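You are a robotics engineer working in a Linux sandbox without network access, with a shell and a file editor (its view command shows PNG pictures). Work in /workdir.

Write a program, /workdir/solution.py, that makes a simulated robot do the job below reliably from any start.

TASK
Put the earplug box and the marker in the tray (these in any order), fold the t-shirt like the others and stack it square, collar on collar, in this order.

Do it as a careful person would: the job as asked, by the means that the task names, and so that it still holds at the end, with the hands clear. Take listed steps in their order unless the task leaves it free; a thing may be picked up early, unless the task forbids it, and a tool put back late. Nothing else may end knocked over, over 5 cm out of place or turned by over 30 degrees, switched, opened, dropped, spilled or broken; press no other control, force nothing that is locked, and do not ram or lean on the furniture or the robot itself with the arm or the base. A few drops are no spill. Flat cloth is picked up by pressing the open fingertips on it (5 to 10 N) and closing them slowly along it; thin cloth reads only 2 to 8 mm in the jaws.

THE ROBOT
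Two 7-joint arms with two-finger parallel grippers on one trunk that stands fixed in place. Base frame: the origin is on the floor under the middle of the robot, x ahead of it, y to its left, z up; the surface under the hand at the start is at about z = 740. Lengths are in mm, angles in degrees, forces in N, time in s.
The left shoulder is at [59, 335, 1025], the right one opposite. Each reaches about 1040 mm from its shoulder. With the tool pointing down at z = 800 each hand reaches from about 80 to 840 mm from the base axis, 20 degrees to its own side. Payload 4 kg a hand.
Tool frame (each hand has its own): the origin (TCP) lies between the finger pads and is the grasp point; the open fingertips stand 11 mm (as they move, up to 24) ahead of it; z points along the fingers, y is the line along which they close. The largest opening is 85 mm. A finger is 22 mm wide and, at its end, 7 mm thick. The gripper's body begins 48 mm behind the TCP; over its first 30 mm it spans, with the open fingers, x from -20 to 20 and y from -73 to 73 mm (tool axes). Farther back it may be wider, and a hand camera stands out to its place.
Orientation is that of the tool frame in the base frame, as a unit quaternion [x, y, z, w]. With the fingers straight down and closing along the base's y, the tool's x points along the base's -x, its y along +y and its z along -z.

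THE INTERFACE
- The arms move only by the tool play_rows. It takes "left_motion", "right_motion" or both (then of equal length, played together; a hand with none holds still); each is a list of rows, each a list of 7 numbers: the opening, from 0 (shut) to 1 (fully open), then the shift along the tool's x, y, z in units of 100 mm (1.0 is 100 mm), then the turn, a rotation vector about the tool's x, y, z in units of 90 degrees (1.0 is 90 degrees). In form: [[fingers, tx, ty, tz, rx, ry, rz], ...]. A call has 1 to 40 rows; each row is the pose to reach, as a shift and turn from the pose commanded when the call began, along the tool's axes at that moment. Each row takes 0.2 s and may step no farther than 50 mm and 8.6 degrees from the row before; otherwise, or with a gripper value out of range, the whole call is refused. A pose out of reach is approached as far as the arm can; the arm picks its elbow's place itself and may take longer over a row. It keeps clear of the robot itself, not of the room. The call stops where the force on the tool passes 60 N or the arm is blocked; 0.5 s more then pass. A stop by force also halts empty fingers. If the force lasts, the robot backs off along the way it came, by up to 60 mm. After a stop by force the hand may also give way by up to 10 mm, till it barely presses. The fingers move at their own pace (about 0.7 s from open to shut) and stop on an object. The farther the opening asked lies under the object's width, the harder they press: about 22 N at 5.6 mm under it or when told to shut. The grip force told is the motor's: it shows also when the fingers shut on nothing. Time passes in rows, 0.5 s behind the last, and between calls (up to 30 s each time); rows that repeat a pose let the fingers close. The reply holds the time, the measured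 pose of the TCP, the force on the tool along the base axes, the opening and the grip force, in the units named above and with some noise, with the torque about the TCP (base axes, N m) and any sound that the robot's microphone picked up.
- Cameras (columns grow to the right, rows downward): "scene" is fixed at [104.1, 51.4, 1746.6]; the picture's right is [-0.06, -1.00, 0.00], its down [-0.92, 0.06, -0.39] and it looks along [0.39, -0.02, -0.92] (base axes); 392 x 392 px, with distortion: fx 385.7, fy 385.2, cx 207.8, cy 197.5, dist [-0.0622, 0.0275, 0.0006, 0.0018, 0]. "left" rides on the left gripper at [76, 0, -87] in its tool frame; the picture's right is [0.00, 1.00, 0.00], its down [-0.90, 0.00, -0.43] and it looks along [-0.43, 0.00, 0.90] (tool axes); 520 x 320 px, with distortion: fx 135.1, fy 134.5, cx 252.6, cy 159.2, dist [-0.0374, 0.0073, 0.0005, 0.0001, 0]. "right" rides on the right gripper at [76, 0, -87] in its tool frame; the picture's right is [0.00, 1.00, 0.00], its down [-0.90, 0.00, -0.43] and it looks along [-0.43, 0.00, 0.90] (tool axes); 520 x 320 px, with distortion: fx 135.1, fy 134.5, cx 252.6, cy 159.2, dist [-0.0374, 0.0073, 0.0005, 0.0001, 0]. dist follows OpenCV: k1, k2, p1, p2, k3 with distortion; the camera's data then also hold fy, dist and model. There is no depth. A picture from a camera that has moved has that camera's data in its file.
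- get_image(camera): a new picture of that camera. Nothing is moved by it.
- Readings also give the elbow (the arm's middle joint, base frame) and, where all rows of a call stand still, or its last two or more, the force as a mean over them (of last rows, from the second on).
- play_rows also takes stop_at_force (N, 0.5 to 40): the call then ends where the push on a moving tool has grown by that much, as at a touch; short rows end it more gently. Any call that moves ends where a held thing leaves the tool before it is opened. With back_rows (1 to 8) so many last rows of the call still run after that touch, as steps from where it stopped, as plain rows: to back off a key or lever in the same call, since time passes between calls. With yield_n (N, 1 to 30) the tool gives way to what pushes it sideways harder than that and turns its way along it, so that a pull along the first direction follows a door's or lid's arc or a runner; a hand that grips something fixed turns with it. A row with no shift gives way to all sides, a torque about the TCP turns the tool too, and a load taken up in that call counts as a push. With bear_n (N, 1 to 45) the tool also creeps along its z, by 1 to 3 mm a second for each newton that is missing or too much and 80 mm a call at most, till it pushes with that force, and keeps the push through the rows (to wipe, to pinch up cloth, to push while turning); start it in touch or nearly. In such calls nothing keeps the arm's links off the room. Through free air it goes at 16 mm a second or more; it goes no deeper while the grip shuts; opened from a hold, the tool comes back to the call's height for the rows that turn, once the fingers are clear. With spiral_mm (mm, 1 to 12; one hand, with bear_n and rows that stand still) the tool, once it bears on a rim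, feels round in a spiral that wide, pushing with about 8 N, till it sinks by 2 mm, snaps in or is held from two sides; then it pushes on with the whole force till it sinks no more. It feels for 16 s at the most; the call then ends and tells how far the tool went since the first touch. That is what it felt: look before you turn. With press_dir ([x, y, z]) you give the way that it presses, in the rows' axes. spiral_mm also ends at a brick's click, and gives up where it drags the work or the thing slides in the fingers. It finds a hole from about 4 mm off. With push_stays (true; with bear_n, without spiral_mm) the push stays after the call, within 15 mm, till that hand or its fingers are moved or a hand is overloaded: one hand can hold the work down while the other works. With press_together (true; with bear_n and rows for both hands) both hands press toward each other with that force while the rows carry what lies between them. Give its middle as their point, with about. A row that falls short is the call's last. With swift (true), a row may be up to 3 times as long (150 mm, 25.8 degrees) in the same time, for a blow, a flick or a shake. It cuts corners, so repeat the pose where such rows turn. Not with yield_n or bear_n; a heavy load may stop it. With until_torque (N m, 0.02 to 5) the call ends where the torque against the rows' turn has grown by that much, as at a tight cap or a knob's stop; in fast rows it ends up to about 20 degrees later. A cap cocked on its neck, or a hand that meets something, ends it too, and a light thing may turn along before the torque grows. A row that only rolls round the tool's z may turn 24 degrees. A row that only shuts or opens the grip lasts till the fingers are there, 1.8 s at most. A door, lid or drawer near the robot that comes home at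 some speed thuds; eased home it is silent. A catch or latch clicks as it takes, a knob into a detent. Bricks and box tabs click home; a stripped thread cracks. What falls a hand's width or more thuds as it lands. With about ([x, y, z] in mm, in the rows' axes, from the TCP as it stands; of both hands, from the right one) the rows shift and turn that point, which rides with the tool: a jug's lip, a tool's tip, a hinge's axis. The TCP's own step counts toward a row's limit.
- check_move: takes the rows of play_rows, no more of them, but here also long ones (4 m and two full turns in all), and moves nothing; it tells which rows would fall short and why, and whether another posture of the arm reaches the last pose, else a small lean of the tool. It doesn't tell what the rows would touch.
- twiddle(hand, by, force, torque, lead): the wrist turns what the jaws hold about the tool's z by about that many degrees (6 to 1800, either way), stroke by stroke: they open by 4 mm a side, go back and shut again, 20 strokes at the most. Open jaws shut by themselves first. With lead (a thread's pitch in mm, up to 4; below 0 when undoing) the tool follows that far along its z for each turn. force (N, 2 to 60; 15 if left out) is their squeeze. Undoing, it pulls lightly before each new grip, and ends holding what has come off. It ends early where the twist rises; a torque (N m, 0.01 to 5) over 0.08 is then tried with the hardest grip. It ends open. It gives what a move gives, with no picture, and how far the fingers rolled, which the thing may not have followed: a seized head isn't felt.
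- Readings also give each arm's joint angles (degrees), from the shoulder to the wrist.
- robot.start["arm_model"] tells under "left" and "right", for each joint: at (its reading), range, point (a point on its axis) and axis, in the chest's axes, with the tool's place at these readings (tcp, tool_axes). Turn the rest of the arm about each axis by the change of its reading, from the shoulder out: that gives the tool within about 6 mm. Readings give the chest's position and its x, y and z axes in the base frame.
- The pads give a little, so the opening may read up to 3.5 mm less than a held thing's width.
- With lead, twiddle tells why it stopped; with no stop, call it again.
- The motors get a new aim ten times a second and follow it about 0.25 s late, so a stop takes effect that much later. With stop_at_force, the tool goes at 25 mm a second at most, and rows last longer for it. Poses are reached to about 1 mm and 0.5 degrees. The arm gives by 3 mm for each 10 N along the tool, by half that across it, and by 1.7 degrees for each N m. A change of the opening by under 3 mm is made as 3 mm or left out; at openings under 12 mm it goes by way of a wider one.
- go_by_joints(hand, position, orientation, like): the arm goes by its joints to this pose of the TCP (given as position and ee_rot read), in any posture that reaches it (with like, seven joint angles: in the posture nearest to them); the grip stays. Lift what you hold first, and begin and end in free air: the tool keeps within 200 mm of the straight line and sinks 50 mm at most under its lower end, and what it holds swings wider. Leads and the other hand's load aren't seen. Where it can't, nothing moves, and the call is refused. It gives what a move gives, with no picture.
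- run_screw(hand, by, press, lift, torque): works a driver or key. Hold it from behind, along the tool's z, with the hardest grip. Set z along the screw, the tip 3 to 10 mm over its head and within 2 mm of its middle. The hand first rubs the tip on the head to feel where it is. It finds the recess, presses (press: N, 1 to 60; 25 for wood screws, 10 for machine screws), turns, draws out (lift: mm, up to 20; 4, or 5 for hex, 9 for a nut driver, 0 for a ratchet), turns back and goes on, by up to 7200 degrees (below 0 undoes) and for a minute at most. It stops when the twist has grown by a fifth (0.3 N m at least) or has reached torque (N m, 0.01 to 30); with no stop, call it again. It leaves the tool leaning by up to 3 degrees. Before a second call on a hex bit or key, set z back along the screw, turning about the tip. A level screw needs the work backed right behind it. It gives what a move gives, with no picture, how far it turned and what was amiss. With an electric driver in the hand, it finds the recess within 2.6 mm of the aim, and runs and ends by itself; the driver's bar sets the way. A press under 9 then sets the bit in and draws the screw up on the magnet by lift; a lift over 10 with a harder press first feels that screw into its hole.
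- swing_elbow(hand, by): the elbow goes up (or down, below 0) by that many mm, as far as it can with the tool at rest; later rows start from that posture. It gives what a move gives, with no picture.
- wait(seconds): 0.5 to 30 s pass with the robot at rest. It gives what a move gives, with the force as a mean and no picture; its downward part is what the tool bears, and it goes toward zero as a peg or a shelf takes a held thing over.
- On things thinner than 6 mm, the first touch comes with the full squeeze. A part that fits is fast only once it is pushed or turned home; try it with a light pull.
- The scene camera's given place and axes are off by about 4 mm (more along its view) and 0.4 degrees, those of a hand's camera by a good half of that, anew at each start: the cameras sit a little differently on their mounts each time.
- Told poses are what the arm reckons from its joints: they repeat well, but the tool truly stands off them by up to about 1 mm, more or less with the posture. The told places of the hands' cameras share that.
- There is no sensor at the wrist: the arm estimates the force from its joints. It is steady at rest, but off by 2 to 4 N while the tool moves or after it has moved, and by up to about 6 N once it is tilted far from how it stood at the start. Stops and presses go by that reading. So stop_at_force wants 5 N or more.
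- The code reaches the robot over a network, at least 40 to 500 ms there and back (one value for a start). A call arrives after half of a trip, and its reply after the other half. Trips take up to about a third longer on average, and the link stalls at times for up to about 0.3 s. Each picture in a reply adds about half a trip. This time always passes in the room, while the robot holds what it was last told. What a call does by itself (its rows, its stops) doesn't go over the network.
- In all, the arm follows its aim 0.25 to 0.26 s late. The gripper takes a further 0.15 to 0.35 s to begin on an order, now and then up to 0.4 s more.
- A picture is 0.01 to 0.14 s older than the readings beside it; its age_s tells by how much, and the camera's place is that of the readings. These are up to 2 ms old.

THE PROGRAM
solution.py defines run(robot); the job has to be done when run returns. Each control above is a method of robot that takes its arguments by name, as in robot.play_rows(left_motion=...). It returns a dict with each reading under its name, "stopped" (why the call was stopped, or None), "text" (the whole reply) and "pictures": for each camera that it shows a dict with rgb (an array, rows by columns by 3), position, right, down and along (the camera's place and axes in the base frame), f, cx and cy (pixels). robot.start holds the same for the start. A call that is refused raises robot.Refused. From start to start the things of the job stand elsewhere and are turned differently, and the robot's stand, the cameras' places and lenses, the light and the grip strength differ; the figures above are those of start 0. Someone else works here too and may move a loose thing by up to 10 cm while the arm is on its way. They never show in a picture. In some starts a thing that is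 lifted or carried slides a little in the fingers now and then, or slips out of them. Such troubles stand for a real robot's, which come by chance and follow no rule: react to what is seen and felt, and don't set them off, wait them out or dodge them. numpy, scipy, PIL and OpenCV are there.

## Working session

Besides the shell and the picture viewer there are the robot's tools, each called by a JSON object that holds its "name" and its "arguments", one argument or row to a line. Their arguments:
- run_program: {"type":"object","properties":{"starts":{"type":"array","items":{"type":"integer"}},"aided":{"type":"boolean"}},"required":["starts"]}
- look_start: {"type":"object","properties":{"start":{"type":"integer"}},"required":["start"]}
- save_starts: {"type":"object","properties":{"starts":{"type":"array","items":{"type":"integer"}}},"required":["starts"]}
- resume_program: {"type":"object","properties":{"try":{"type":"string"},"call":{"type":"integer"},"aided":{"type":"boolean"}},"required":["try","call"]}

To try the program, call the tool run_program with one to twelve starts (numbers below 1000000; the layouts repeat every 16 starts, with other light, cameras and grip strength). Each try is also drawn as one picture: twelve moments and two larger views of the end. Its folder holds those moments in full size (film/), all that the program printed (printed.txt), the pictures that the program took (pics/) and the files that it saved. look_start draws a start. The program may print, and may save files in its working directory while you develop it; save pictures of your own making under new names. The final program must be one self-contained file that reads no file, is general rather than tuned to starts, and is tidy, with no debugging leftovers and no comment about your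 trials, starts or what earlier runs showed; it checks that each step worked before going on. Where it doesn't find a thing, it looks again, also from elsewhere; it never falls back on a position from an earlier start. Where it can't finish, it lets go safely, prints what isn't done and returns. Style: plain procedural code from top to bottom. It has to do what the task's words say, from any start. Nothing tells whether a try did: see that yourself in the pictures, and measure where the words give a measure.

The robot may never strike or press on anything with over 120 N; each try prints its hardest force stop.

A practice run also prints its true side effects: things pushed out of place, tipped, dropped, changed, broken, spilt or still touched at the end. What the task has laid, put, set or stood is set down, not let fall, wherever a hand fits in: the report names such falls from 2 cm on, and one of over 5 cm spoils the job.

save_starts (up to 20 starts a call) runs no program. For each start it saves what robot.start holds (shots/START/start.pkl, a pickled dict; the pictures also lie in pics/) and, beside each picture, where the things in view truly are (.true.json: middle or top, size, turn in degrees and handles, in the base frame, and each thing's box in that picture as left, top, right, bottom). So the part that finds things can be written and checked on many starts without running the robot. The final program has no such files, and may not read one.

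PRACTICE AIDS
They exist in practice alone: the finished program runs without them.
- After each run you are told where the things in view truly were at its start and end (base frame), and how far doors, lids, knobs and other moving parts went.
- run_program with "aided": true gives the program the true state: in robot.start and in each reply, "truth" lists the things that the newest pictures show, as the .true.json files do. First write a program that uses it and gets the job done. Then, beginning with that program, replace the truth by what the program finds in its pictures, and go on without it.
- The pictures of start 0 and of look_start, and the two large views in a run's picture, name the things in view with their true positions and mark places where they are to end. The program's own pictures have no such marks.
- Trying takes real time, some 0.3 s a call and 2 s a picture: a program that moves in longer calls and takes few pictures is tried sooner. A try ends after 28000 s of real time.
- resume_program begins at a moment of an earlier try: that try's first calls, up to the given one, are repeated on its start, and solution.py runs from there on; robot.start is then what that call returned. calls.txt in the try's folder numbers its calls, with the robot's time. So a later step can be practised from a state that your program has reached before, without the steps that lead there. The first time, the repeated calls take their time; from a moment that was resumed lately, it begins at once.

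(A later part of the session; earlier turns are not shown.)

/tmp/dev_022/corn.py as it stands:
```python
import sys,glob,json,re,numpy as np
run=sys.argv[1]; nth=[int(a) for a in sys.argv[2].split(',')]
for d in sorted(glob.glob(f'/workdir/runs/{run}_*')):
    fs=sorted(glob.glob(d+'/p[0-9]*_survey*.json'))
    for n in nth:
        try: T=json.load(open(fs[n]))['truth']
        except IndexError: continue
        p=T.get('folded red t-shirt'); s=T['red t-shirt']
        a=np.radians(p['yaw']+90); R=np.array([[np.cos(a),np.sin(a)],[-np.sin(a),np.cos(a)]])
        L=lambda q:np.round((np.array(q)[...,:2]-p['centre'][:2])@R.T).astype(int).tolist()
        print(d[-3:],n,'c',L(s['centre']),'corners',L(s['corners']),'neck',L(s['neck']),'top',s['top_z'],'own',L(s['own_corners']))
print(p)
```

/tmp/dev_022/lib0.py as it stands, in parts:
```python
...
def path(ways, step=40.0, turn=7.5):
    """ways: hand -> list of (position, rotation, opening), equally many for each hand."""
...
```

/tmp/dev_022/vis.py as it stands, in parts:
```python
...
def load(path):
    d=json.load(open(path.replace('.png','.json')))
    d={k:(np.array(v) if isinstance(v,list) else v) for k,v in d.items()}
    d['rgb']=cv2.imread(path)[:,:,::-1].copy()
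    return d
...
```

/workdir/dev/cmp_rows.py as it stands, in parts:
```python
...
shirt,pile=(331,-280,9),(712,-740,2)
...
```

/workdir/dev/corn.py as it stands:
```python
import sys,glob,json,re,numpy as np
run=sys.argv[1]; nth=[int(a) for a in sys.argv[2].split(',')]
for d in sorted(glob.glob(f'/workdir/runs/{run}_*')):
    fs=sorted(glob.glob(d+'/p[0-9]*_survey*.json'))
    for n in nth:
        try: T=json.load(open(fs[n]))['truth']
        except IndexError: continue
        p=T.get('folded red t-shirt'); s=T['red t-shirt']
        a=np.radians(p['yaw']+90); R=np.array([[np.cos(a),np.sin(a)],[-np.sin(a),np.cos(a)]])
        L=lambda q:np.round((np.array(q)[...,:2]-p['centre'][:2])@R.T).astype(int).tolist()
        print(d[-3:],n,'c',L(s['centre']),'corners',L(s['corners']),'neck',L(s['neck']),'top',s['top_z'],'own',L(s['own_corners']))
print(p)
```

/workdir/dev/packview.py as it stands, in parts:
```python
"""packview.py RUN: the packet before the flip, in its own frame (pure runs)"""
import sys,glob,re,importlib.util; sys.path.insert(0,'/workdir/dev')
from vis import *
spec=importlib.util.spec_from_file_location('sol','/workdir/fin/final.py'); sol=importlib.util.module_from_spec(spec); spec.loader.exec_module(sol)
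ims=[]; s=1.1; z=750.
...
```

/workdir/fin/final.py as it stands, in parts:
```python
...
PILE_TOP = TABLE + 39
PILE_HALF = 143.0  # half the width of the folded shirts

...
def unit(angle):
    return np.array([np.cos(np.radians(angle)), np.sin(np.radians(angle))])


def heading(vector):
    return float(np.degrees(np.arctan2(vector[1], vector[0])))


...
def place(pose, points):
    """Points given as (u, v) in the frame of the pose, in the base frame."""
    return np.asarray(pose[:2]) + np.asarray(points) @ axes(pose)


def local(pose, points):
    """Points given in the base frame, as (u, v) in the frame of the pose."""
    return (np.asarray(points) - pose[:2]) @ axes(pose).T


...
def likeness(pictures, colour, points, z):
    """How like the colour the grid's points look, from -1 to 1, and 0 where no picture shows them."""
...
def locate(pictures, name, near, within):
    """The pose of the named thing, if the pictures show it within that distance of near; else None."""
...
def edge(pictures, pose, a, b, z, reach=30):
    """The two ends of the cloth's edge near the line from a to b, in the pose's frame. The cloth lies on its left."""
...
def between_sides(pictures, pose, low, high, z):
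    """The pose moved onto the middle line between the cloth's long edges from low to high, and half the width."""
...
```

View /workdir/runs/032_start1108/film.png

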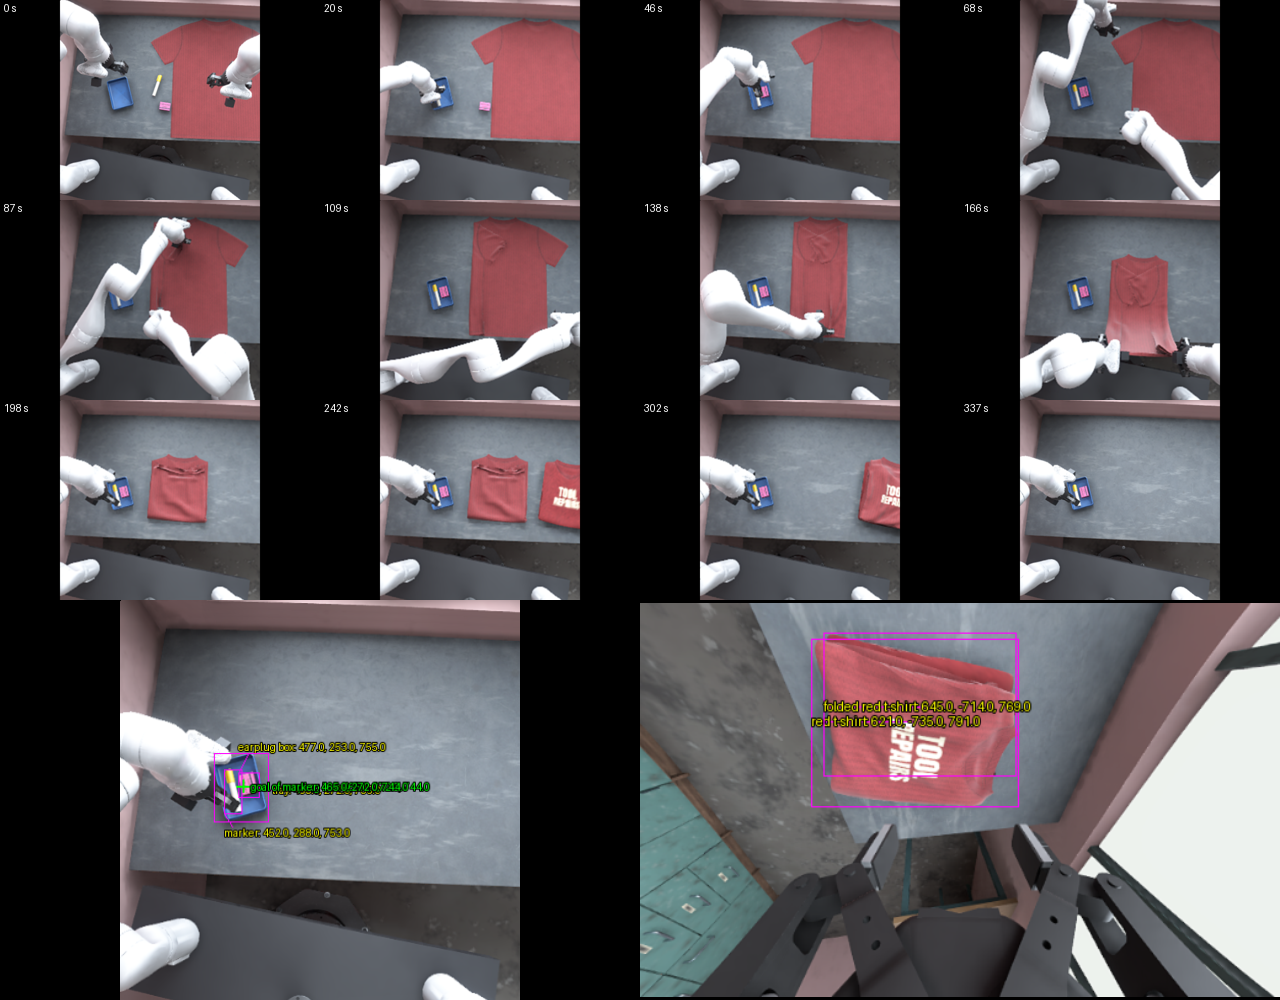

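```bash
cd /workdir; for r in 018 020 022 024; do echo == $r; for d in runs/${r}_*; do head -1 $d/log.txt | cut -c1-150; done; grep -E "^(BRUSH|LAST|OVERHANG|HALF|HEM_SHIFT)" $(ls -d runs/${r}_* | head -1)/solution.py | cut -c1-100; done; python3 dev/corn.py 022 -3 | cut -c1-130; python3 dev/frame.py 022 4 survey -3 800 1.1
```

```text
== 018
start 300 {}
start 301 {}
start 302 {}
start 303 {}
start 304 {'z3': 9}
start 305 {'z3': 9}
start 306 {'z3': 9}
start 307 {'dv': -14, 'skew': 14}
start 308 {'dv': -14, 'skew': 14}
start 309 {'dv': -14, 'skew': 14}
start 310 {'over': 32, 'nu': 45}
start 311 {'over': 32, 'nu': 45}
HALF, WAIST = 145.0, 134.0  # half the width with the sides folded in: at the shoulders, and at the 
== 020
start 320 {}
start 321 {'rel': ((15, 0), (45, 18), (55, 50), (55, 100))}
start 322 {'rel': ((10, 6), (70, 7), (80, 40), (80, 100))}
start 323 {'upright': False, 'rel': ((20, 15), (50, 50), (60, 100))}
start 324 {'pin_z': 8, 'pin_tilt': 6}
start 325 {'rel': ((15, 0), (45, 18), (55, 50), (55, 100)), 'pin_z': 8, 'pin_tilt': 6}
start 326 {'rel': ((10, 6), (70, 7), (80, 40), (80, 100)), 'pin_z': 8, 'pin_tilt': 6}
start 327 {'upright': False, 'rel': ((20, 15), (50, 50), (60, 100)), 'pin_z': 8, 'pin_tilt': 6}
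start 328 {'pin_n': 5, 'pin_tilt': 3}
start 329 {'rel': ((15, 0), (45, 18), (55, 50), (55, 100)), 'pin_n': 5, 'pin_tilt': 3}
start 330 {'rel': ((10, 6), (70, 7), (80, 40), (80, 100)), 'pin_n': 5, 'pin_tilt': 3}
start 331 {'upright': False, 'rel': ((20, 15), (50, 50), (60, 100)), 'pin_n': 5, 'pin_tilt': 3}
HALF, WAIST = 150.0, 139.0  # half the width with the sides folded in: at the shoulders, and at the 
== 022
start 332 {'over': 28}
start 333 {'over': 28, 'dip': -5}
start 334 {'over': 35, 'dv': -4, 'clear': 30}
start 335 {'half': 154, 'over': 35, 'dip': -5, 'dv': 0}
start 336 {'half': 154, 'over': 30, 'dip': -20, 'dv': 0}
start 337 {'over': 28}
start 338 {'over': 28, 'dip': -5}
start 339 {'half': 154, 'over': 35, 'dip': -5, 'dv': 0}
start 340 {'over': 28}
start 341 {'over': 35, 'dv': -4, 'clear': 30}
start 342 {'half': 154, 'over': 35, 'dip': -5, 'dv': 0}
start 343 {'half': 154, 'over': 30, 'dip': -20, 'dv': 0}
HALF, WAIST = 150.0, 139.0  # half the width with the sides folded in: at the shoulders, and at the 
== 024
start 344 {}
start 345 {'WAIST': 134.0, 'HEM_SHIFT': 10.0}
start 346 {}
start 347 {'HALF': 156.0, 'WAIST': 140.0, 'HEM_SHIFT': 14.0, 'LAST': 110.0}
start 348 {}
start 349 {'WAIST': 134.0, 'HEM_SHIFT': 10.0}
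start 350 {}
start 351 {'HALF': 156.0, 'WAIST': 140.0, 'HEM_SHIFT': 14.0, 'LAST': 110.0}
start 352 {}
start 353 {'WAIST': 134.0, 'HEM_SHIFT': 10.0}
start 354 {}
start 355 {'HALF': 156.0, 'WAIST': 140.0, 'HEM_SHIFT': 14.0, 'LAST': 110.0}
HALF, WAIST = 158.0, 140.0  # half the width between the side folds, at the shoulders and at the hem
HEM_SHIFT = 8.0  # and how far to the left, since the layers shift the other way when the shirt is t
OVERHANG = 30.0  # how far beyond the pile the hanging shirt is carried before it is laid back over 
LAST = 106.0  # how far left of the pile's middle the fingers come down with the shirt's edge
BRUSH = 6.0  # and how much higher they brush it out, so as not to drag the top layer along
332 -3 c [-24, -8] corners [[-185, 142], [-190, -140], [150, -147], [142, 131]] neck [166, -11] top 814.0 own [[109, 51], [105, -6
333 -3 c [-21, -11] corners [[-177, 134], [-189, -133], [151, -147], [144, 134]] neck [166, -22] top 815.0 own [[119, 53], [119, -
334 -3 c [-27, -2] corners [[-175, 147], [-202, -127], [145, -137], [153, 131]] neck [161, -15] top 817.0 own [[126, 61], [100, -2
335 -3 c [-17, -6] corners [[-176, 136], [-177, -132], [161, -142], [155, 140]] neck [171, 18] top 814.0 own [[120, 89], [106, -46
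336 -3 c [-19, -3] corners [[-174, 146], [-180, -129], [148, -141], [147, 130]] neck [162, 4] top 815.0 own [[128, 53], [127, -64]
337 -3 c [-22, -6] corners [[-175, 139], [-191, -136], [158, -133], [139, 148]] neck [162, -11] top 816.0 own [[116, 66], [109, -2
338 -3 c [-17, -9] corners [[-174, 133], [-165, -140], [149, -154], [148, 137]] neck [168, 6] top 815.0 own [[123, 50], [122, -64]
339 -3 c [-22, -2] corners [[-180, 148], [-172, -137], [155, -143], [158, 142]] neck [173, 6] top 820.0 own [[119, 62], [100, -58]
340 -3 c [-23, -3] corners [[-171, 135], [-189, -133], [160, -130], [147, 140]] neck [167, -5] top 820.0 own [[128, 59], [91, -15]
341 -3 c [-13, 6] corners [[-183, 142], [-172, -126], [169, -126], [152, 157]] neck [176, 24] top 816.0 own [[119, 90], [129, -46]
342 -3 c [-24, -10] corners [[-177, 127], [-194, -134], [151, -144], [150, 134]] neck [168, 3] top 816.0 own [[126, 41], [84, -35]
343 -3 c [-24, -3] corners [[-176, 141], [-189, -123], [152, -138], [140, 138]] neck [162, -4] top 817.0 own [[112, 54], [112, -35
{'name': 'folded red t-shirt', 'centre': [577.0, -405.0, 769.0], 'size': [286.0, 372.0, 20.0], 'yaw': -83.0, 'tilt': 0, 'foot_top_
```

View /tmp/s.png

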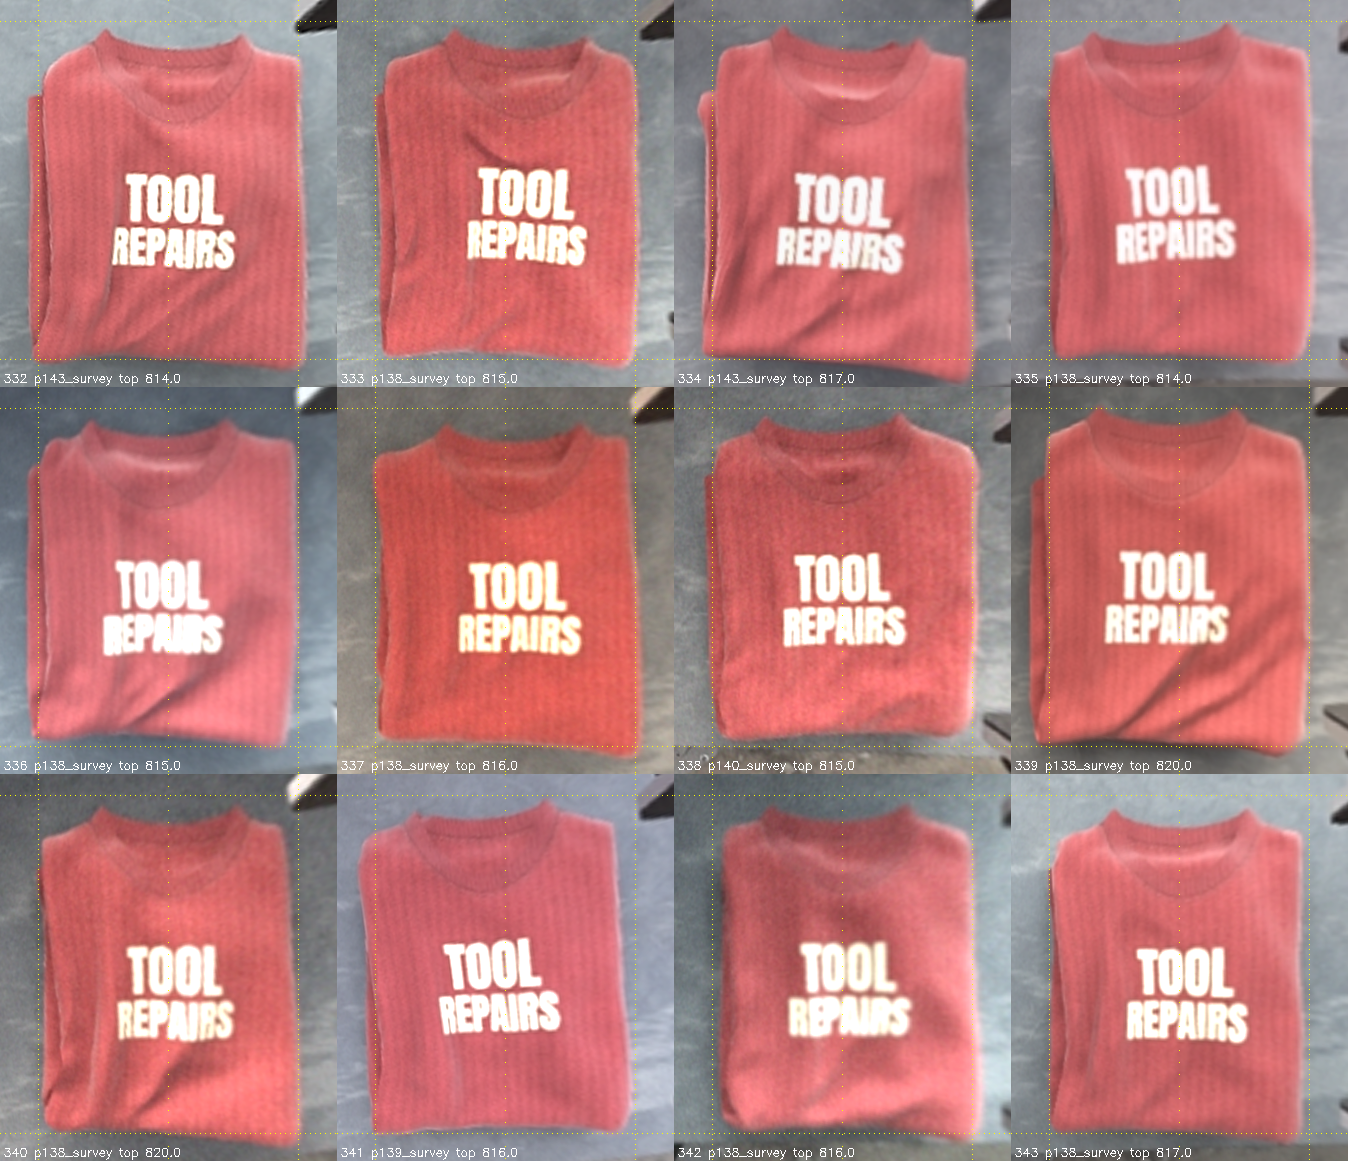

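```bash
cd /workdir; cat > /tmp/c.py <<'E'
import sys,glob,re,json,os,numpy as np,importlib.util
sys.path.insert(0,'/workdir/dev')
from vis import *
spec=importlib.util.spec_from_file_location('sol','/workdir/fin/final.py'); sol=importlib.util.module_from_spec(spec); spec.loader.exec_module(sol)
rows=[]
for run in ('020','022','024'):
  for d in sorted(glob.glob(f'/workdir/runs/{run}_*')):
    fs=sorted(glob.glob(d+'/p[0-9]*_survey*.png'))
    if len(fs)<10: continue
    try:
        b=load(fs[-4]); T=b['truth']['red t-shirt']
        pk=sol.locate([b],'folded shirt',np.array(T['centre'][:2]),150)
        pose,half=sol.between_sides([b],pk,-160,130,752)
        n=sol.local(pose,T['neck'][:2])
        le=sol.edge([b],pose,(130,half),(-160,half),752)[:,1]; re_=sol.edge([b],pose,(-160,-half),(130,-half),752)[:,1]
        T=load(fs[-3])['truth']; p=T['folded red t-shirt']; s=T['red t-shirt']; P=np.r_[p['centre'][:2],p['yaw']+90]
        m=sol.local(P,s['neck'][:2]); c=sol.local(P,np.array(s['corners'])[:,:2])
        print(run,d[-3:],'w %d'%(2*half),'before %d'%n[1],'after %d'%m[1],'pile x %d yaw %d packet yaw %d'%(P[0],P[2],pose[2]),c[:,1].round(),le.round())
        rows.append((int(run),half,n[1],m[1],P[0],P[2]-pose[2]))
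    except Exception as e: print(d,repr(e))
R=np.array(rows)
for r in (20,22,24):
    q=R[R[:,0]==r]; print(r,np.corrcoef(q[:,2],q[:,3])[0,1],np.polyfit(q[:,2],q[:,3],1),q[:,3].std(), q[:,2].std())
E
python3 /tmp/c.py
```

```text
020 320 w 309 before 10 after 15 pile x 647 yaw 3 packet yaw 5 [ 156. -117. -121.  137.] [155. 155.]
020 321 w 309 before 1 after 30 pile x 679 yaw -1 packet yaw 0 [ 156. -114. -112.  161.] [157. 153.]
020 322 w 302 before -1 after 5 pile x 567 yaw 13 packet yaw 13 [ 133. -118. -126.  136.] [149. 152.]
020 323 w 298 before -7 after -12 pile x 603 yaw 7 packet yaw 7 [ 126. -115. -134.  119.] [150. 149.]
020 324 w 311 before -5 after 1 pile x 608 yaw -1 packet yaw 0 [-124. -133.  134.  129.] [159. 153.]
020 325 w 300 before 2 after 4 pile x 597 yaw 2 packet yaw 3 [ 117. -125. -120.  139.] [153. 146.]
020 326 w 307 before -2 after -16 pile x 569 yaw 9 packet yaw 9 [ 115. -131. -140.  116.] [157. 150.]
020 327 w 293 before -26 after -32 pile x 573 yaw 7 packet yaw 7 [ 126. -120. -131.  108.] [149. 144.]
/workdir/runs/020_start328 TypeError("'NoneType' object is not subscriptable")
020 329 w 308 before -7 after -17 pile x 570 yaw 8 packet yaw 8 [ 128. -130. -140.  113.] [155. 154.]
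020 330 w 297 before 25 after 34 pile x 605 yaw 2 packet yaw 4 [ 122. -116. -126.  152.] [151. 145.]
020 331 w 314 before -23 after -38 pile x 611 yaw 7 packet yaw 6 [ 124. -123. -139.  108.] [161. 153.]
022 332 w 316 before -18 after -10 pile x 609 yaw 1 packet yaw 9 [ 142. -140. -147.  131.] [154. 162.]
022 333 w 313 before -11 after -21 pile x 606 yaw 3 packet yaw 7 [ 134. -133. -147.  134.] [154. 160.]
022 334 w 316 before -17 after -14 pile x 606 yaw 2 packet yaw 5 [ 147. -127. -137.  131.] [158. 159.]
022 335 w 303 before -19 after 18 pile x 576 yaw 9 packet yaw 6 [ 136. -132. -142.  140.] [149. 155.]
022 336 w 308 before -20 after 4 pile x 652 yaw 2 packet yaw 6 [ 146. -129. -141.  130.] [151. 158.]
022 337 w 322 before -9 after -10 pile x 670 yaw 0 packet yaw 5 [ 139. -136. -133.  148.] [157. 166.]
022 338 w 311 before -20 after 6 pile x 570 yaw 11 packet yaw 6 [ 133. -140. -154.  137.] [155. 157.]
022 339 w 315 before -24 after 5 pile x 602 yaw 7 packet yaw 8 [ 148. -137. -143.  142.] [153. 162.]
022 340 w 309 before -18 after -5 pile x 608 yaw -1 packet yaw 8 [ 135. -133. -130.  140.] [153. 157.]
022 341 w 321 before -7 after 23 pile x 599 yaw 2 packet yaw 8 [ 142. -126. -126.  157.] [159. 162.]
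022 342 w 299 before -23 after 2 pile x 569 yaw 9 packet yaw 7 [ 127. -134. -144.  134.] [147. 152.]
022 343 w 304 before -7 after -3 pile x 577 yaw 7 packet yaw 10 [ 141. -123. -138.  138.] [147. 157.]
024 344 w 307 before -22 after 13 pile x 573 yaw 13 packet yaw 7 [ 137. -134. -147.  133.] [150. 157.]
024 345 w 291 before -24 after 12 pile x 574 yaw 7 packet yaw 8 [ 144. -122. -134.  146.] [143. 148.]
024 346 w 299 before -16 after -18 pile x 606 yaw 2 packet yaw 9 [ 111. -125. -130.  128.] [149. 151.]
024 347 w 304 before -13 after -12 pile x 615 yaw 7 packet yaw 9 [ 146. -111. -135.  133.] [149. 156.]
024 348 w 306 before -30 after 1 pile x 603 yaw 2 packet yaw 9 [ 127. -129. -148.  124.] [151. 156.]
024 349 w 294 before -24 after -10 pile x 604 yaw 3 packet yaw 9 [ 132. -120. -123.  135.] [147. 148.]
024 350 w 299 before -20 after -14 pile x 605 yaw 3 packet yaw 1 [ 135. -110. -136.  121.] [149. 151.]
024 351 w 299 before -20 after 5 pile x 580 yaw 8 packet yaw 8 [ 137. -125. -130.  149.] [149. 150.]
024 352 w 302 before -16 after -4 pile x 644 yaw 4 packet yaw 5 [ 128. -126. -142.  127.] [147. 155.]
024 353 w 304 before -27 after -10 pile x 663 yaw 0 packet yaw 3 [ 123. -137. -147.  131.] [154. 151.]
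024 355 w 301 before -6 after -23 pile x 603 yaw 7 packet yaw 8 [ 135. -116. -137.  134.] [152. 150.]
20 0.8874447984540588 [1.46039562 2.38594348] 22.585056560032562 13.724357036754778
22 -0.12583422837068958 [-0.27977722 -5.13454222] 12.816870205609293 5.7645899511100085
24 -0.5627917239259731 [ -1.01272138 -26.40273821] 11.745602192615413 6.52729157303292
```

```bash
cd /workdir; python3 - <<'E'
import glob,cv2,numpy as np
order=[(1103,18),(1111,15),(1100,2),(1102,2),(1107,-2),(738,-11),(1104,-13),(1109,-13),(1108,-20),(1101,-21),(1105,-22),(1110,-24)]
ims=[]
for i,n in order:
    f=sorted(glob.glob(f'runs/032_start{i}/pics/*_right.png'))[-4]
    im=cv2.imread(f)[70:250,150:360]; im=cv2.resize(im,None,fx=1.7,fy=1.7,interpolation=cv2.INTER_CUBIC)
    cv2.putText(im,f'{i} {n}',(3,15),0,.5,(255,255,255)); ims.append(im)
cv2.imwrite('/tmp/s.png',np.vstack([np.hstack(ims[r:r+4]) for r in range(0,12,4)]))
E
```

```text
(no output)
```

View /tmp/s.png

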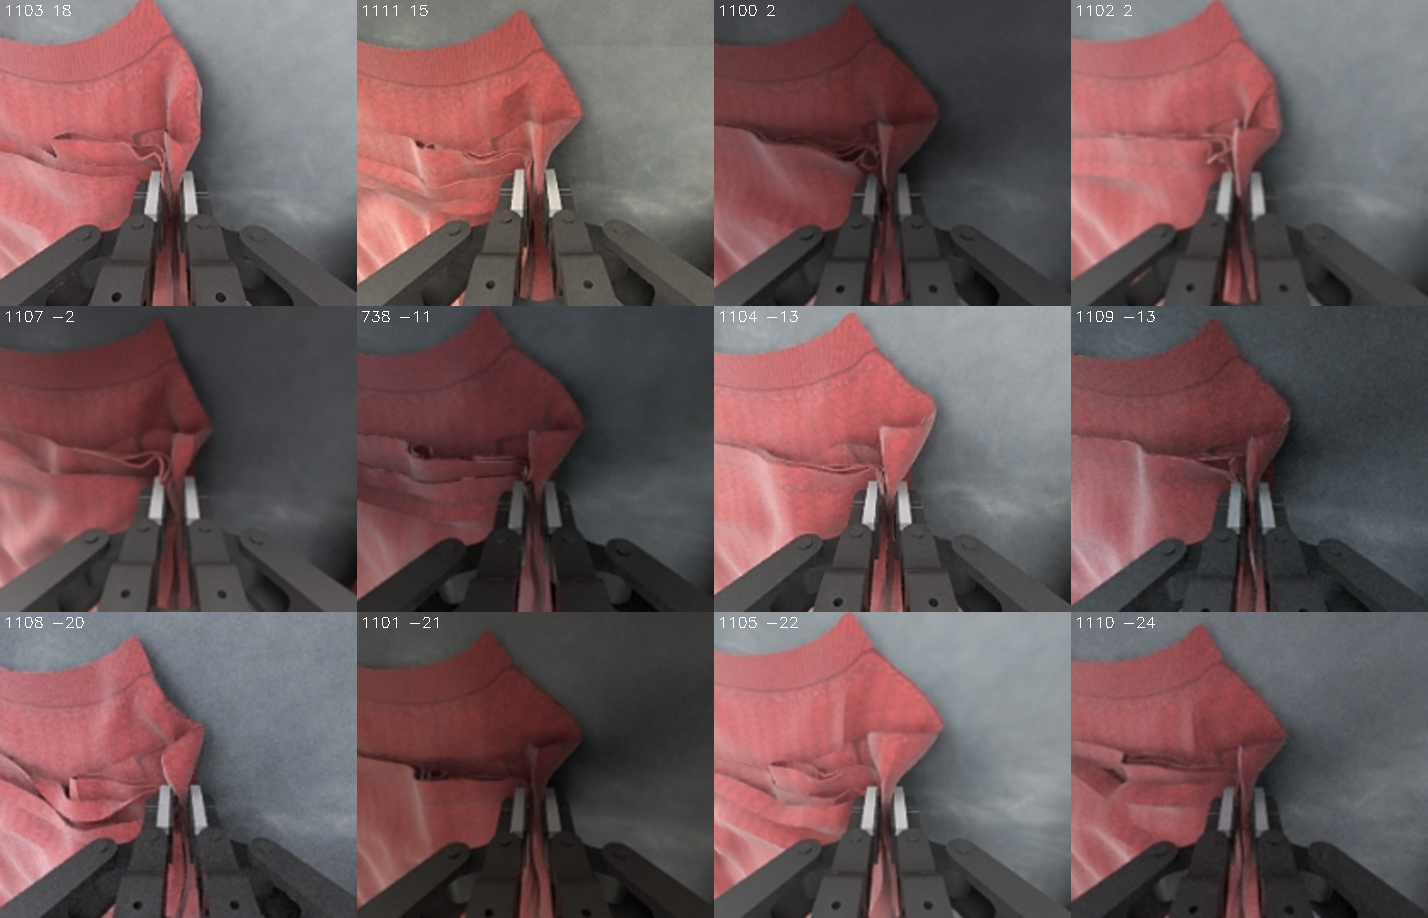

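```bash
cd /workdir; ls runs/024_start344/*.png | tail -9; ls runs/022_start332/*.png | tail -9; cat > /tmp/d.py <<'E'
import sys,glob,re,json,os,numpy as np,importlib.util
sys.path.insert(0,'/workdir/dev')
from vis import *
spec=importlib.util.spec_from_file_location('sol','/workdir/fin/final.py'); sol=importlib.util.module_from_spec(spec); spec.loader.exec_module(sol)
def tip(p):
    # hand frame from the camera
    y=p['right']; z=0.9*p['along']+0.43*p['down']*-1; z/=np.linalg.norm(z); x=np.cross(y,z)
    tcp=p['position']-76*x+87*z; t=tcp+23*z
    pose=np.r_[t[:2],sol.heading(x)]
    grid=np.dstack(np.meshgrid(np.arange(40.,140),np.arange(-40.,65)))
    red=sol.likeness([dict(p,opening=8)],'red',sol.place(pose,grid),744)>0
    pts=grid[red]; top=pts[pts[:,0]>pts[:,0].max()-5]
    return top.mean(0), np.degrees(np.arccos(-z[2]))
rows=[]
for d in sorted(glob.glob(f'/workdir/runs/024_*')):
    fs=sorted(glob.glob(d+'/p[0-9]*_survey*.png')); c=sorted(glob.glob(d+'/p[0-9]*_caught*.png'))
    if len(fs)<10: continue
    T=load(fs[-3])['truth']; p=T['folded red t-shirt']; s=T['red t-shirt']; P=np.r_[p['centre'][:2],p['yaw']+90]
    m=sol.local(P,s['neck'][:2]); t,lean=tip(load(c[-1]))
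    w=re.findall(r'NOTE pinch r 42\S* (\S+)',open(d+'/log.txt').read())
    print(d[-3:],t.round(1),round(lean),'after %d'%m[1],w,P.round()); rows.append((24,t[1],m[1]))
for i,n in [(1103,18),(1111,15),(1100,2),(1102,2),(1107,-2),(738,-11),(1104,-13),(1109,-13),(1108,-20),(1101,-21),(1105,-22),(1110,-24)]:
    t,lean=tip(load(sorted(glob.glob(f'/workdir/runs/032_start{i}/pics/*_right.png'))[-4])); print(i,t.round(1),round(lean),n); rows.append((32,t[1],n))
R=np.array(rows)
for r in (24,32):
    q=R[R[:,0]==r]; f=np.polyfit(q[:,1],q[:,2],1); print(r,np.corrcoef(q[:,1],q[:,2])[0,1],f,q[:,2].std(),(q[:,2]-np.polyval(f,q[:,1])).std(),q[:,1].mean())
E
python3 /tmp/d.py
```

```text
runs/024_start344/p104_survey_right.png
runs/024_start344/p111_survey_right.png
runs/024_start344/p113_survey_right.png
runs/024_start344/p116_shift_seen_left.png
runs/024_start344/p122_shift_seen_right.png
runs/024_start344/p125_caught_right.png
runs/024_start344/p137_survey_right.png
runs/024_start344/p144_survey_right.png
runs/024_start344/p151_survey_right.png
runs/022_start332/p117_survey_right.png
runs/022_start332/p120_shift_seen_left.png
runs/022_start332/p126_shift_seen_right.png
runs/022_start332/p129_drawn_in_right.png
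runs/022_start332/p132_flip1_right.png
runs/022_start332/p134_flip2_right.png
runs/022_start332/p143_survey_right.png
runs/022_start332/p150_survey_right.png
runs/022_start332/p157_survey_right.png
344 [83.5 13.2] 20 after 13 ['8.0'] [ 573. -418.   13.]
345 [90.4  5.2] 20 after 12 ['8.8'] [ 574. -389.    7.]
346 [86.4 20.2] 20 after -18 ['6.3'] [ 606. -385.    2.]
347 [91.5 19.9] 20 after -12 ['7.1'] [ 615. -371.    7.]
348 [76.5 16. ] 20 after 1 ['6.6'] [ 603. -379.    2.]
349 [89.4 13.7] 20 after -10 ['7.7'] [ 604. -379.    3.]
350 [86.5 13.5] 20 after -14 ['8.1'] [ 605. -350.    3.]
351 [91.5 14.1] 20 after 5 ['7.2'] [ 580. -370.    8.]
352 [82.6 17.4] 21 after -4 ['8.2'] [ 644. -366.    4.]
353 [87.5 15.3] 20 after -10 ['8.0'] [ 663. -357.    0.]
355 [87.5 33.2] 20 after -23 ['7.6'] [ 603. -377.    7.]
1103 [92.5 16.2] 20 18
1111 [86.5  9.3] 20 15
1100 [90.2 20.3] 20 2
1102 [90.5 17.1] 20 2
1107 [85.5 11.1] 20 -2
738 [90.6 24.6] 20 -11
1104 [88.5 20.9] 20 -13
1109 [86.4 18.5] 20 -13
1108 [81.5 23.9] 20 -20
1101 [84.4 25.2] 20 -21
1105 [91.5 23.2] 20 -22
1110 [86.5 25.6] 20 -24
24 -0.7250291869868895 [-1.30280338 15.76208042] 11.745602192615413 8.089409309365456 16.506722784989883
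32 -0.7962653261154824 [-2.11172402 34.13313657] 13.726242101253431 8.303656441087895 19.675773411885647
```

```bash
cd /workdir; sed -n '/p129_drawn/,/p143_survey/p' runs/022_start332/log.txt | cut -c1-230; cat > /tmp/e.py <<'E'
import sys,glob,re,json,os,numpy as np,importlib.util
sys.path.insert(0,'/workdir/dev')
from vis import *
spec=importlib.util.spec_from_file_location('sol','/workdir/fin/final.py'); sol=importlib.util.module_from_spec(spec); spec.loader.exec_module(sol)
ims=[]
for d in sorted(glob.glob(f'/workdir/runs/022_*')):
    fs=sorted(glob.glob(d+'/p[0-9]*_survey*.png')); c=sorted(glob.glob(d+'/p[0-9]*_flip2*.png'))
    T=load(fs[-3])['truth']; p=T['folded red t-shirt']; s=T['red t-shirt']; P=np.r_[p['centre'][:2],p['yaw']+90]
    q=load(c[-1]); s2=q['truth']['red t-shirt']
    print(d[-3:],'flip2',sol.local(P,s2['neck'][:2]).round(),s2['neck'][2],sol.local(P,np.array(s2['corners'])[:,:2])[:,1].round(),'after',sol.local(P,s['neck'][:2]).round(),sol.local(P,np.array(s['corners'])[:,:2])[:,1].round())
    im=q['rgb'][:260,60:480,::-1].copy(); cv2.putText(im,d[-3:],(3,15),0,.5,(255,255,255)); ims.append(im)
cv2.imwrite('/tmp/s.png',np.vstack([np.hstack(ims[r:r+3]) for r in range(0,12,3)]))
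E
python3 /tmp/e.py
```

```text
#129 p129_drawn_in_right top 793.0 neck [734.0, -18.0]
   NOTE pinch {'right': ('packet', 7.3, [0.0, 3.0], True)}
#130 with_retries/turn_onto_pile t=292 real 125 n=14  | l [415, -102, 1097, 10, 6, -29] F[2, 4, -1] w6.3 e[166, 284, 1430] | r [674, -66, 1094, 10, 13, 6] F[-1, -1, -2] w6.6 e[344, -266, 1329]
   NOTE flip 0
#131 with_retries/turn_onto_pile t=297 real 135 n=19  | l [461, -552, 1043, 2, 16, -74] F[2, 3, 0] w6.3 e[338, 64, 1196] | r [721, -544, 1044, 2, 24, -8] F[-1, -1, -2] w6.6 e[272, -476, 1358]
   NOTE flip 1
#132 p132_flip1_right top 1076.0 neck [781.0, -540.0]
      shirt {'name': 'red t-shirt', 'centre': [592.0, -536.0, 909.0], 'corners': [[517.0, -413.0, 796.0], [437.0, -576.0, 1022.0], [805.0, -550.0, 1003.0], [687.0, -414.0, 785.0]], 'top_z': 1076.0, 'own_corners': [[731.0, -550.0, 
#133 with_retries/turn_onto_pile t=301 real 122 n=15  | l [452, -277, 795, 2, 7, -30] F[2, -3, 3] w6.6 e[300, 100, 1283] | r [712, -274, 794, 2, 5, 0] F[-1, -5, 2] w6.6 e[412, -376, 1251]
   NOTE flip 2
#134 p134_flip2_right top 827.0 neck [777.0, -392.0]
      shirt {'name': 'red t-shirt', 'centre': [587.0, -392.0, 792.0], 'corners': [[419.0, -270.0, 802.0], [423.0, -526.0, 794.0], [763.0, -528.0, 786.0], [752.0, -261.0, 803.0]], 'top_z': 827.0, 'own_corners': [[719.0, -328.0, 795
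#135 with_retries/turn_onto_pile/release t=303 real 58 n=1  | r [711, -271, 789, 1, 5, 1] F[-1, 1, 1] w31.8 e[414, -376, 1247]
#136 with_retries/turn_onto_pile/release t=306 real 81 n=9  | r [709, -193, 891, 2, 5, 0] F[0, 0, 0] w31.8 e[398, -324, 1276]
#137 with_retries/turn_onto_pile t=308 real 71 n=10  | r [680, -620, 950, 0, 1, 0] F[1, 1, -1] w85.0 e[378, -517, 1226]
#138 with_retries/turn_onto_pile t=310 real 62 n=4  | l [451, -276, 793, 2, 1, -1] F[3, -1, 4] w6.6 e[276, -6, 1157]
#139 with_retries/turn_onto_pile/release t=312 real 37 n=1  | l [452, -271, 788, 2, 1, -1] F[2, 0, 3] w31.8 e[277, -6, 1155]
#140 with_retries/turn_onto_pile/release t=314 real 38 n=9  | l [448, -195, 889, 2, 0, 0] F[3, -1, -1] w31.5 e[259, 52, 1271]
#141 with_retries/turn_onto_pile/park_left/travel t=318 real 5 n=13  | l [402, 270, 931, -20, 0, 0] F[2, 0, -2] w85.0 e[145, 315, 1437]
#142 survey/travel t=321 real 5 n=15  | r [607, -381, 1042, 99, 0, 0] F[-1, 1, 0] w85.0 e[303, -456, 1344]
#143 p143_survey_right top 814.0 neck [775.0, -388.0]
332 flip2 [168. -15.] 782.0 [ 113. -143. -151.  116.] after [166. -11.] [ 142. -140. -147.  131.]
333 flip2 [168. -25.] 781.0 [ 114. -134. -138.   95.] after [166. -22.] [ 134. -133. -147.  134.]
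334 flip2 [161. -19.] 781.0 [ 121. -131. -144.   98.] after [161. -15.] [ 147. -127. -137.  131.]
335 flip2 [175.   8.] 781.0 [ 117. -134. -150.   84.] after [171.  18.] [ 136. -132. -142.  140.]
336 flip2 [163.  -3.] 781.0 [ 121. -132. -146.   90.] after [162.   4.] [ 146. -129. -141.  130.]
337 flip2 [166. -31.] 781.0 [-139. -153.   86.  109.] after [162. -11.] [ 139. -136. -133.  148.]
338 flip2 [170.   1.] 781.0 [ 115. -142. -156.   76.] after [168.   6.] [ 133. -140. -154.  137.]
339 flip2 [175.   4.] 781.0 [ 125. -140. -145.  122.] after [173.   6.] [ 148. -137. -143.  142.]
340 flip2 [168.  -9.] 781.0 [-133. -134.   65.  119.] after [167.  -5.] [ 135. -133. -130.  140.]
341 flip2 [177.   4.] 781.0 [ 120. -130. -134.   77.] after [176.  24.] [ 142. -126. -126.  157.]
342 flip2 [170.  -4.] 782.0 [ 111. -137. -141.   87.] after [168.   3.] [ 127. -134. -144.  134.]
343 flip2 [162. -19.] 781.0 [ 121. -127. -144.   56.] after [162.  -4.] [ 141. -123. -138.  138.]
```

View /tmp/s.png

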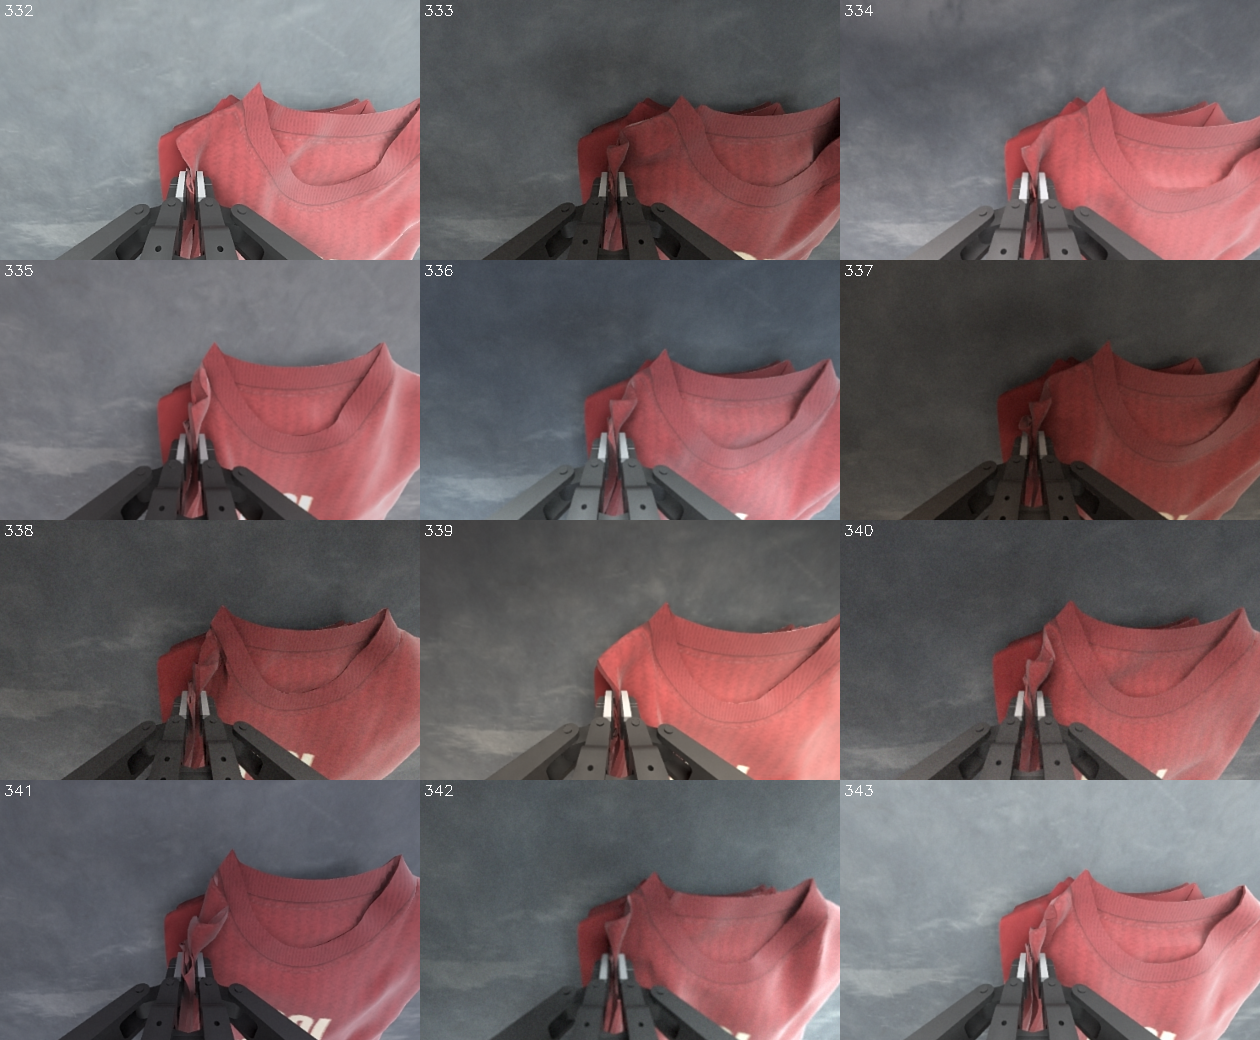

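```bash
cd /workdir; cat > /tmp/e.py <<'E'
import sys,glob,re,json,os,numpy as np,importlib.util
sys.path.insert(0,'/workdir/dev')
from vis import *
spec=importlib.util.spec_from_file_location('sol','/workdir/fin/final.py'); sol=importlib.util.module_from_spec(spec); spec.loader.exec_module(sol)
rows=[]
for d in sorted(glob.glob(f'/workdir/runs/022_*')):
    fs=sorted(glob.glob(d+'/p[0-9]*_survey*.png')); c=sorted(glob.glob(d+'/p[0-9]*_flip2*.png'))
    T=load(fs[-3])['truth']; p=T['folded red t-shirt']; s=T['red t-shirt']; P=np.r_[p['centre'][:2],p['yaw']+90]
    b=load(fs[-5]); b['opening']=85; pile=sol.locate([b],'pile',P[:2],150)
    q=load(c[-1]); s2=q['truth']['red t-shirt']; q['opening']=7
    grid=np.dstack(np.meshgrid(np.arange(140.0,221),np.arange(10.0,121)))
    pts=grid[sol.likeness([q],'red',sol.place(pile,grid),sol.PILE_TOP+8)>0]
    score=pts@(1,-0.15); t=pts[score>score.max()-3].mean(axis=0)
    n2=sol.local(pile,s2['neck'][:2]); n=sol.local(pile,s['neck'][:2])
    print(d[-3:],'tip',t.round(),'neck before',n2.round(),'after',n.round(),sol.local(P,pile[:2]).round()); rows.append((t[1],n2[1],n[1]))
R=np.array(rows); print((R[:,0]-R[:,1]).mean(),(R[:,0]-R[:,1]).std(),(R[:,0]-R[:,2]).mean(),(R[:,0]-R[:,2]).std(),R[:,2].std())
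E
python3 /tmp/e.py; cat /tmp/t.py; ls shots | sort -n | tr '\n' ' '
```

```text
332 tip [194.  51.] neck before [170. -16.] after [168. -12.] [-2. -1.]
333 tip [180.  46.] neck before [168. -23.] after [166. -20.] [ 0. -3.]
334 tip [189.  52.] neck before [159. -19.] after [158. -15.] [ 2. -1.]
335 tip [190.  86.] neck before [176.  11.] after [172.  22.] [-1. -4.]
336 tip [182.  64.] neck before [160.  -6.] after [160.   2.] [3. 0.]
337 tip [189.  45.] neck before [167. -25.] after [163.  -5.] [-1. -8.]
338 tip [185.  74.] neck before [168.  -1.] after [166.   5.] [ 2. -1.]
339 tip [194.  70.] neck before [171.  -1.] after [170.   2.] [3. 3.]
340 tip [191.  70.] neck before [171.  -6.] after [170.  -2.] [-3. -3.]
341 tip [200.  79.] neck before [181.   3.] after [180.  23.] [-4. -2.]
342 tip [184.  67.] neck before [170.  -2.] after [169.   4.] [-0. -4.]
343 tip [183.  60.] neck before [163. -16.] after [162.  -1.] [-1. -4.]
72.07529168386704 3.217619380864586 63.54809831727061 5.743829230828121 12.404588851413127
src=open('/workdir/dev/cmp_rows.py').read().split("os.makedirs")[0]
exec(src)
Fake.go_by_joints=lambda s,**k:(print(k),s.r)[1]
os.chdir('/tmp/fake')
for i in (345,738):
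    a=Fake(i); g={}; exec(compile(open('/workdir/solution.py').read(),'solution.py','exec'),g); stubs(g,(331,-280,9),(712,-740,2)); g['run'](a)
print([i+1 for i,l in enumerate(open('/workdir/solution.py').read().split('\n')) if len(l)>120])
0 1 2 3 4 5 6 7 8 9 10 11 12 13 14 15 17 33 49 65 81 97 113 129 145 161 177 200 201 202 203 204 205 206 207 208 210 211 214 300 301 302 303 304 305 306 307 308 309 310 311 320 321 322 323 324 325 326 327 328 329 330 331 332 333 334 335 336 337 338 339 340 341 342 343 344 345 346 347 348 349 350 351 352 353 354 355 500 501 502 503 504 505 506 507 508 509 510 511 512 513 514 515 516 517 518 519 520 521 522 523 524 525 526 527 528 529 530 531 532 533 534 535 536 537 538 539 540 541 542 543 544 545 546 547 548 549 550 562 578 594 610 626 642 658 674 690 706 722 738 754 770 786 802 818 834 850 866 882 898 914 930 946 962 978 994 1010 1100 1101 1102 1103 1104 1105 1107 1108 1109 1110 1111 
```

```bash
cd /workdir; cat > /tmp/f.py <<'E'
import sys,glob,re,importlib.util; sys.path.insert(0,'/workdir/dev')
from vis import *
spec=importlib.util.spec_from_file_location('sol','/workdir/fin/final.py'); sol=importlib.util.module_from_spec(spec); spec.loader.exec_module(sol)
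for d in sorted(glob.glob(f'/workdir/runs/{sys.argv[1]}_start*')):
    i=d.split('start')[1]; fs=sorted(glob.glob(d+'/pics/*_right.png'))
    P=lambda k:dict(load(fs[k]),opening=85)
    def under(p): return p['position'][:2]-76*sol.unit(99)
    home=sol.locate([P(-10)],'pile',np.array([650,-700.]),250)
    e=sol.locate([P(-1)],'pile with the shirt',under(P(-1)),150)
    print(i,fs[-10][-13:],home.round(),e.round(),sol.local(home,e[:2]).round())
E
python3 /tmp/f.py 032
```

```text
1100 114_right.png [ 642. -723.    2.] [ 644. -735.    1.] [  2. -12.]
1101 114_right.png [ 658. -728.    4.] [ 659. -749.    3.] [ -0. -22.]
1102 119_right.png [ 631. -729.    4.] [ 637. -740.    3.] [  5. -12.]
1103 112_right.png [ 633. -744.    9.] [ 627. -740.    8.] [-5.  4.]
1104 115_right.png [ 706. -727.    4.] [ 708. -738.    4.] [  2. -11.]
1105 112_right.png [ 704. -737.    2.] [ 700. -753.    1.] [ -4. -15.]
1107 112_right.png [ 672. -728.    7.] [ 671. -735.    6.] [-1. -7.]
1108 119_right.png [ 653. -714.   -0.] [ 647. -728.   -1.] [ -7. -13.]
1109 114_right.png [ 618. -735.    3.] [ 621. -748.    2.] [  2. -12.]
1110 116_right.png [ 610. -661.    9.] [ 613. -673.   10.] [  1. -12.]
1111 114_right.png [ 619. -714.    7.] [ 631. -710.    7.] [13.  2.]
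738 116_right.png [ 633. -682.   13.] [ 638. -690.   12.] [ 3. -9.]
```

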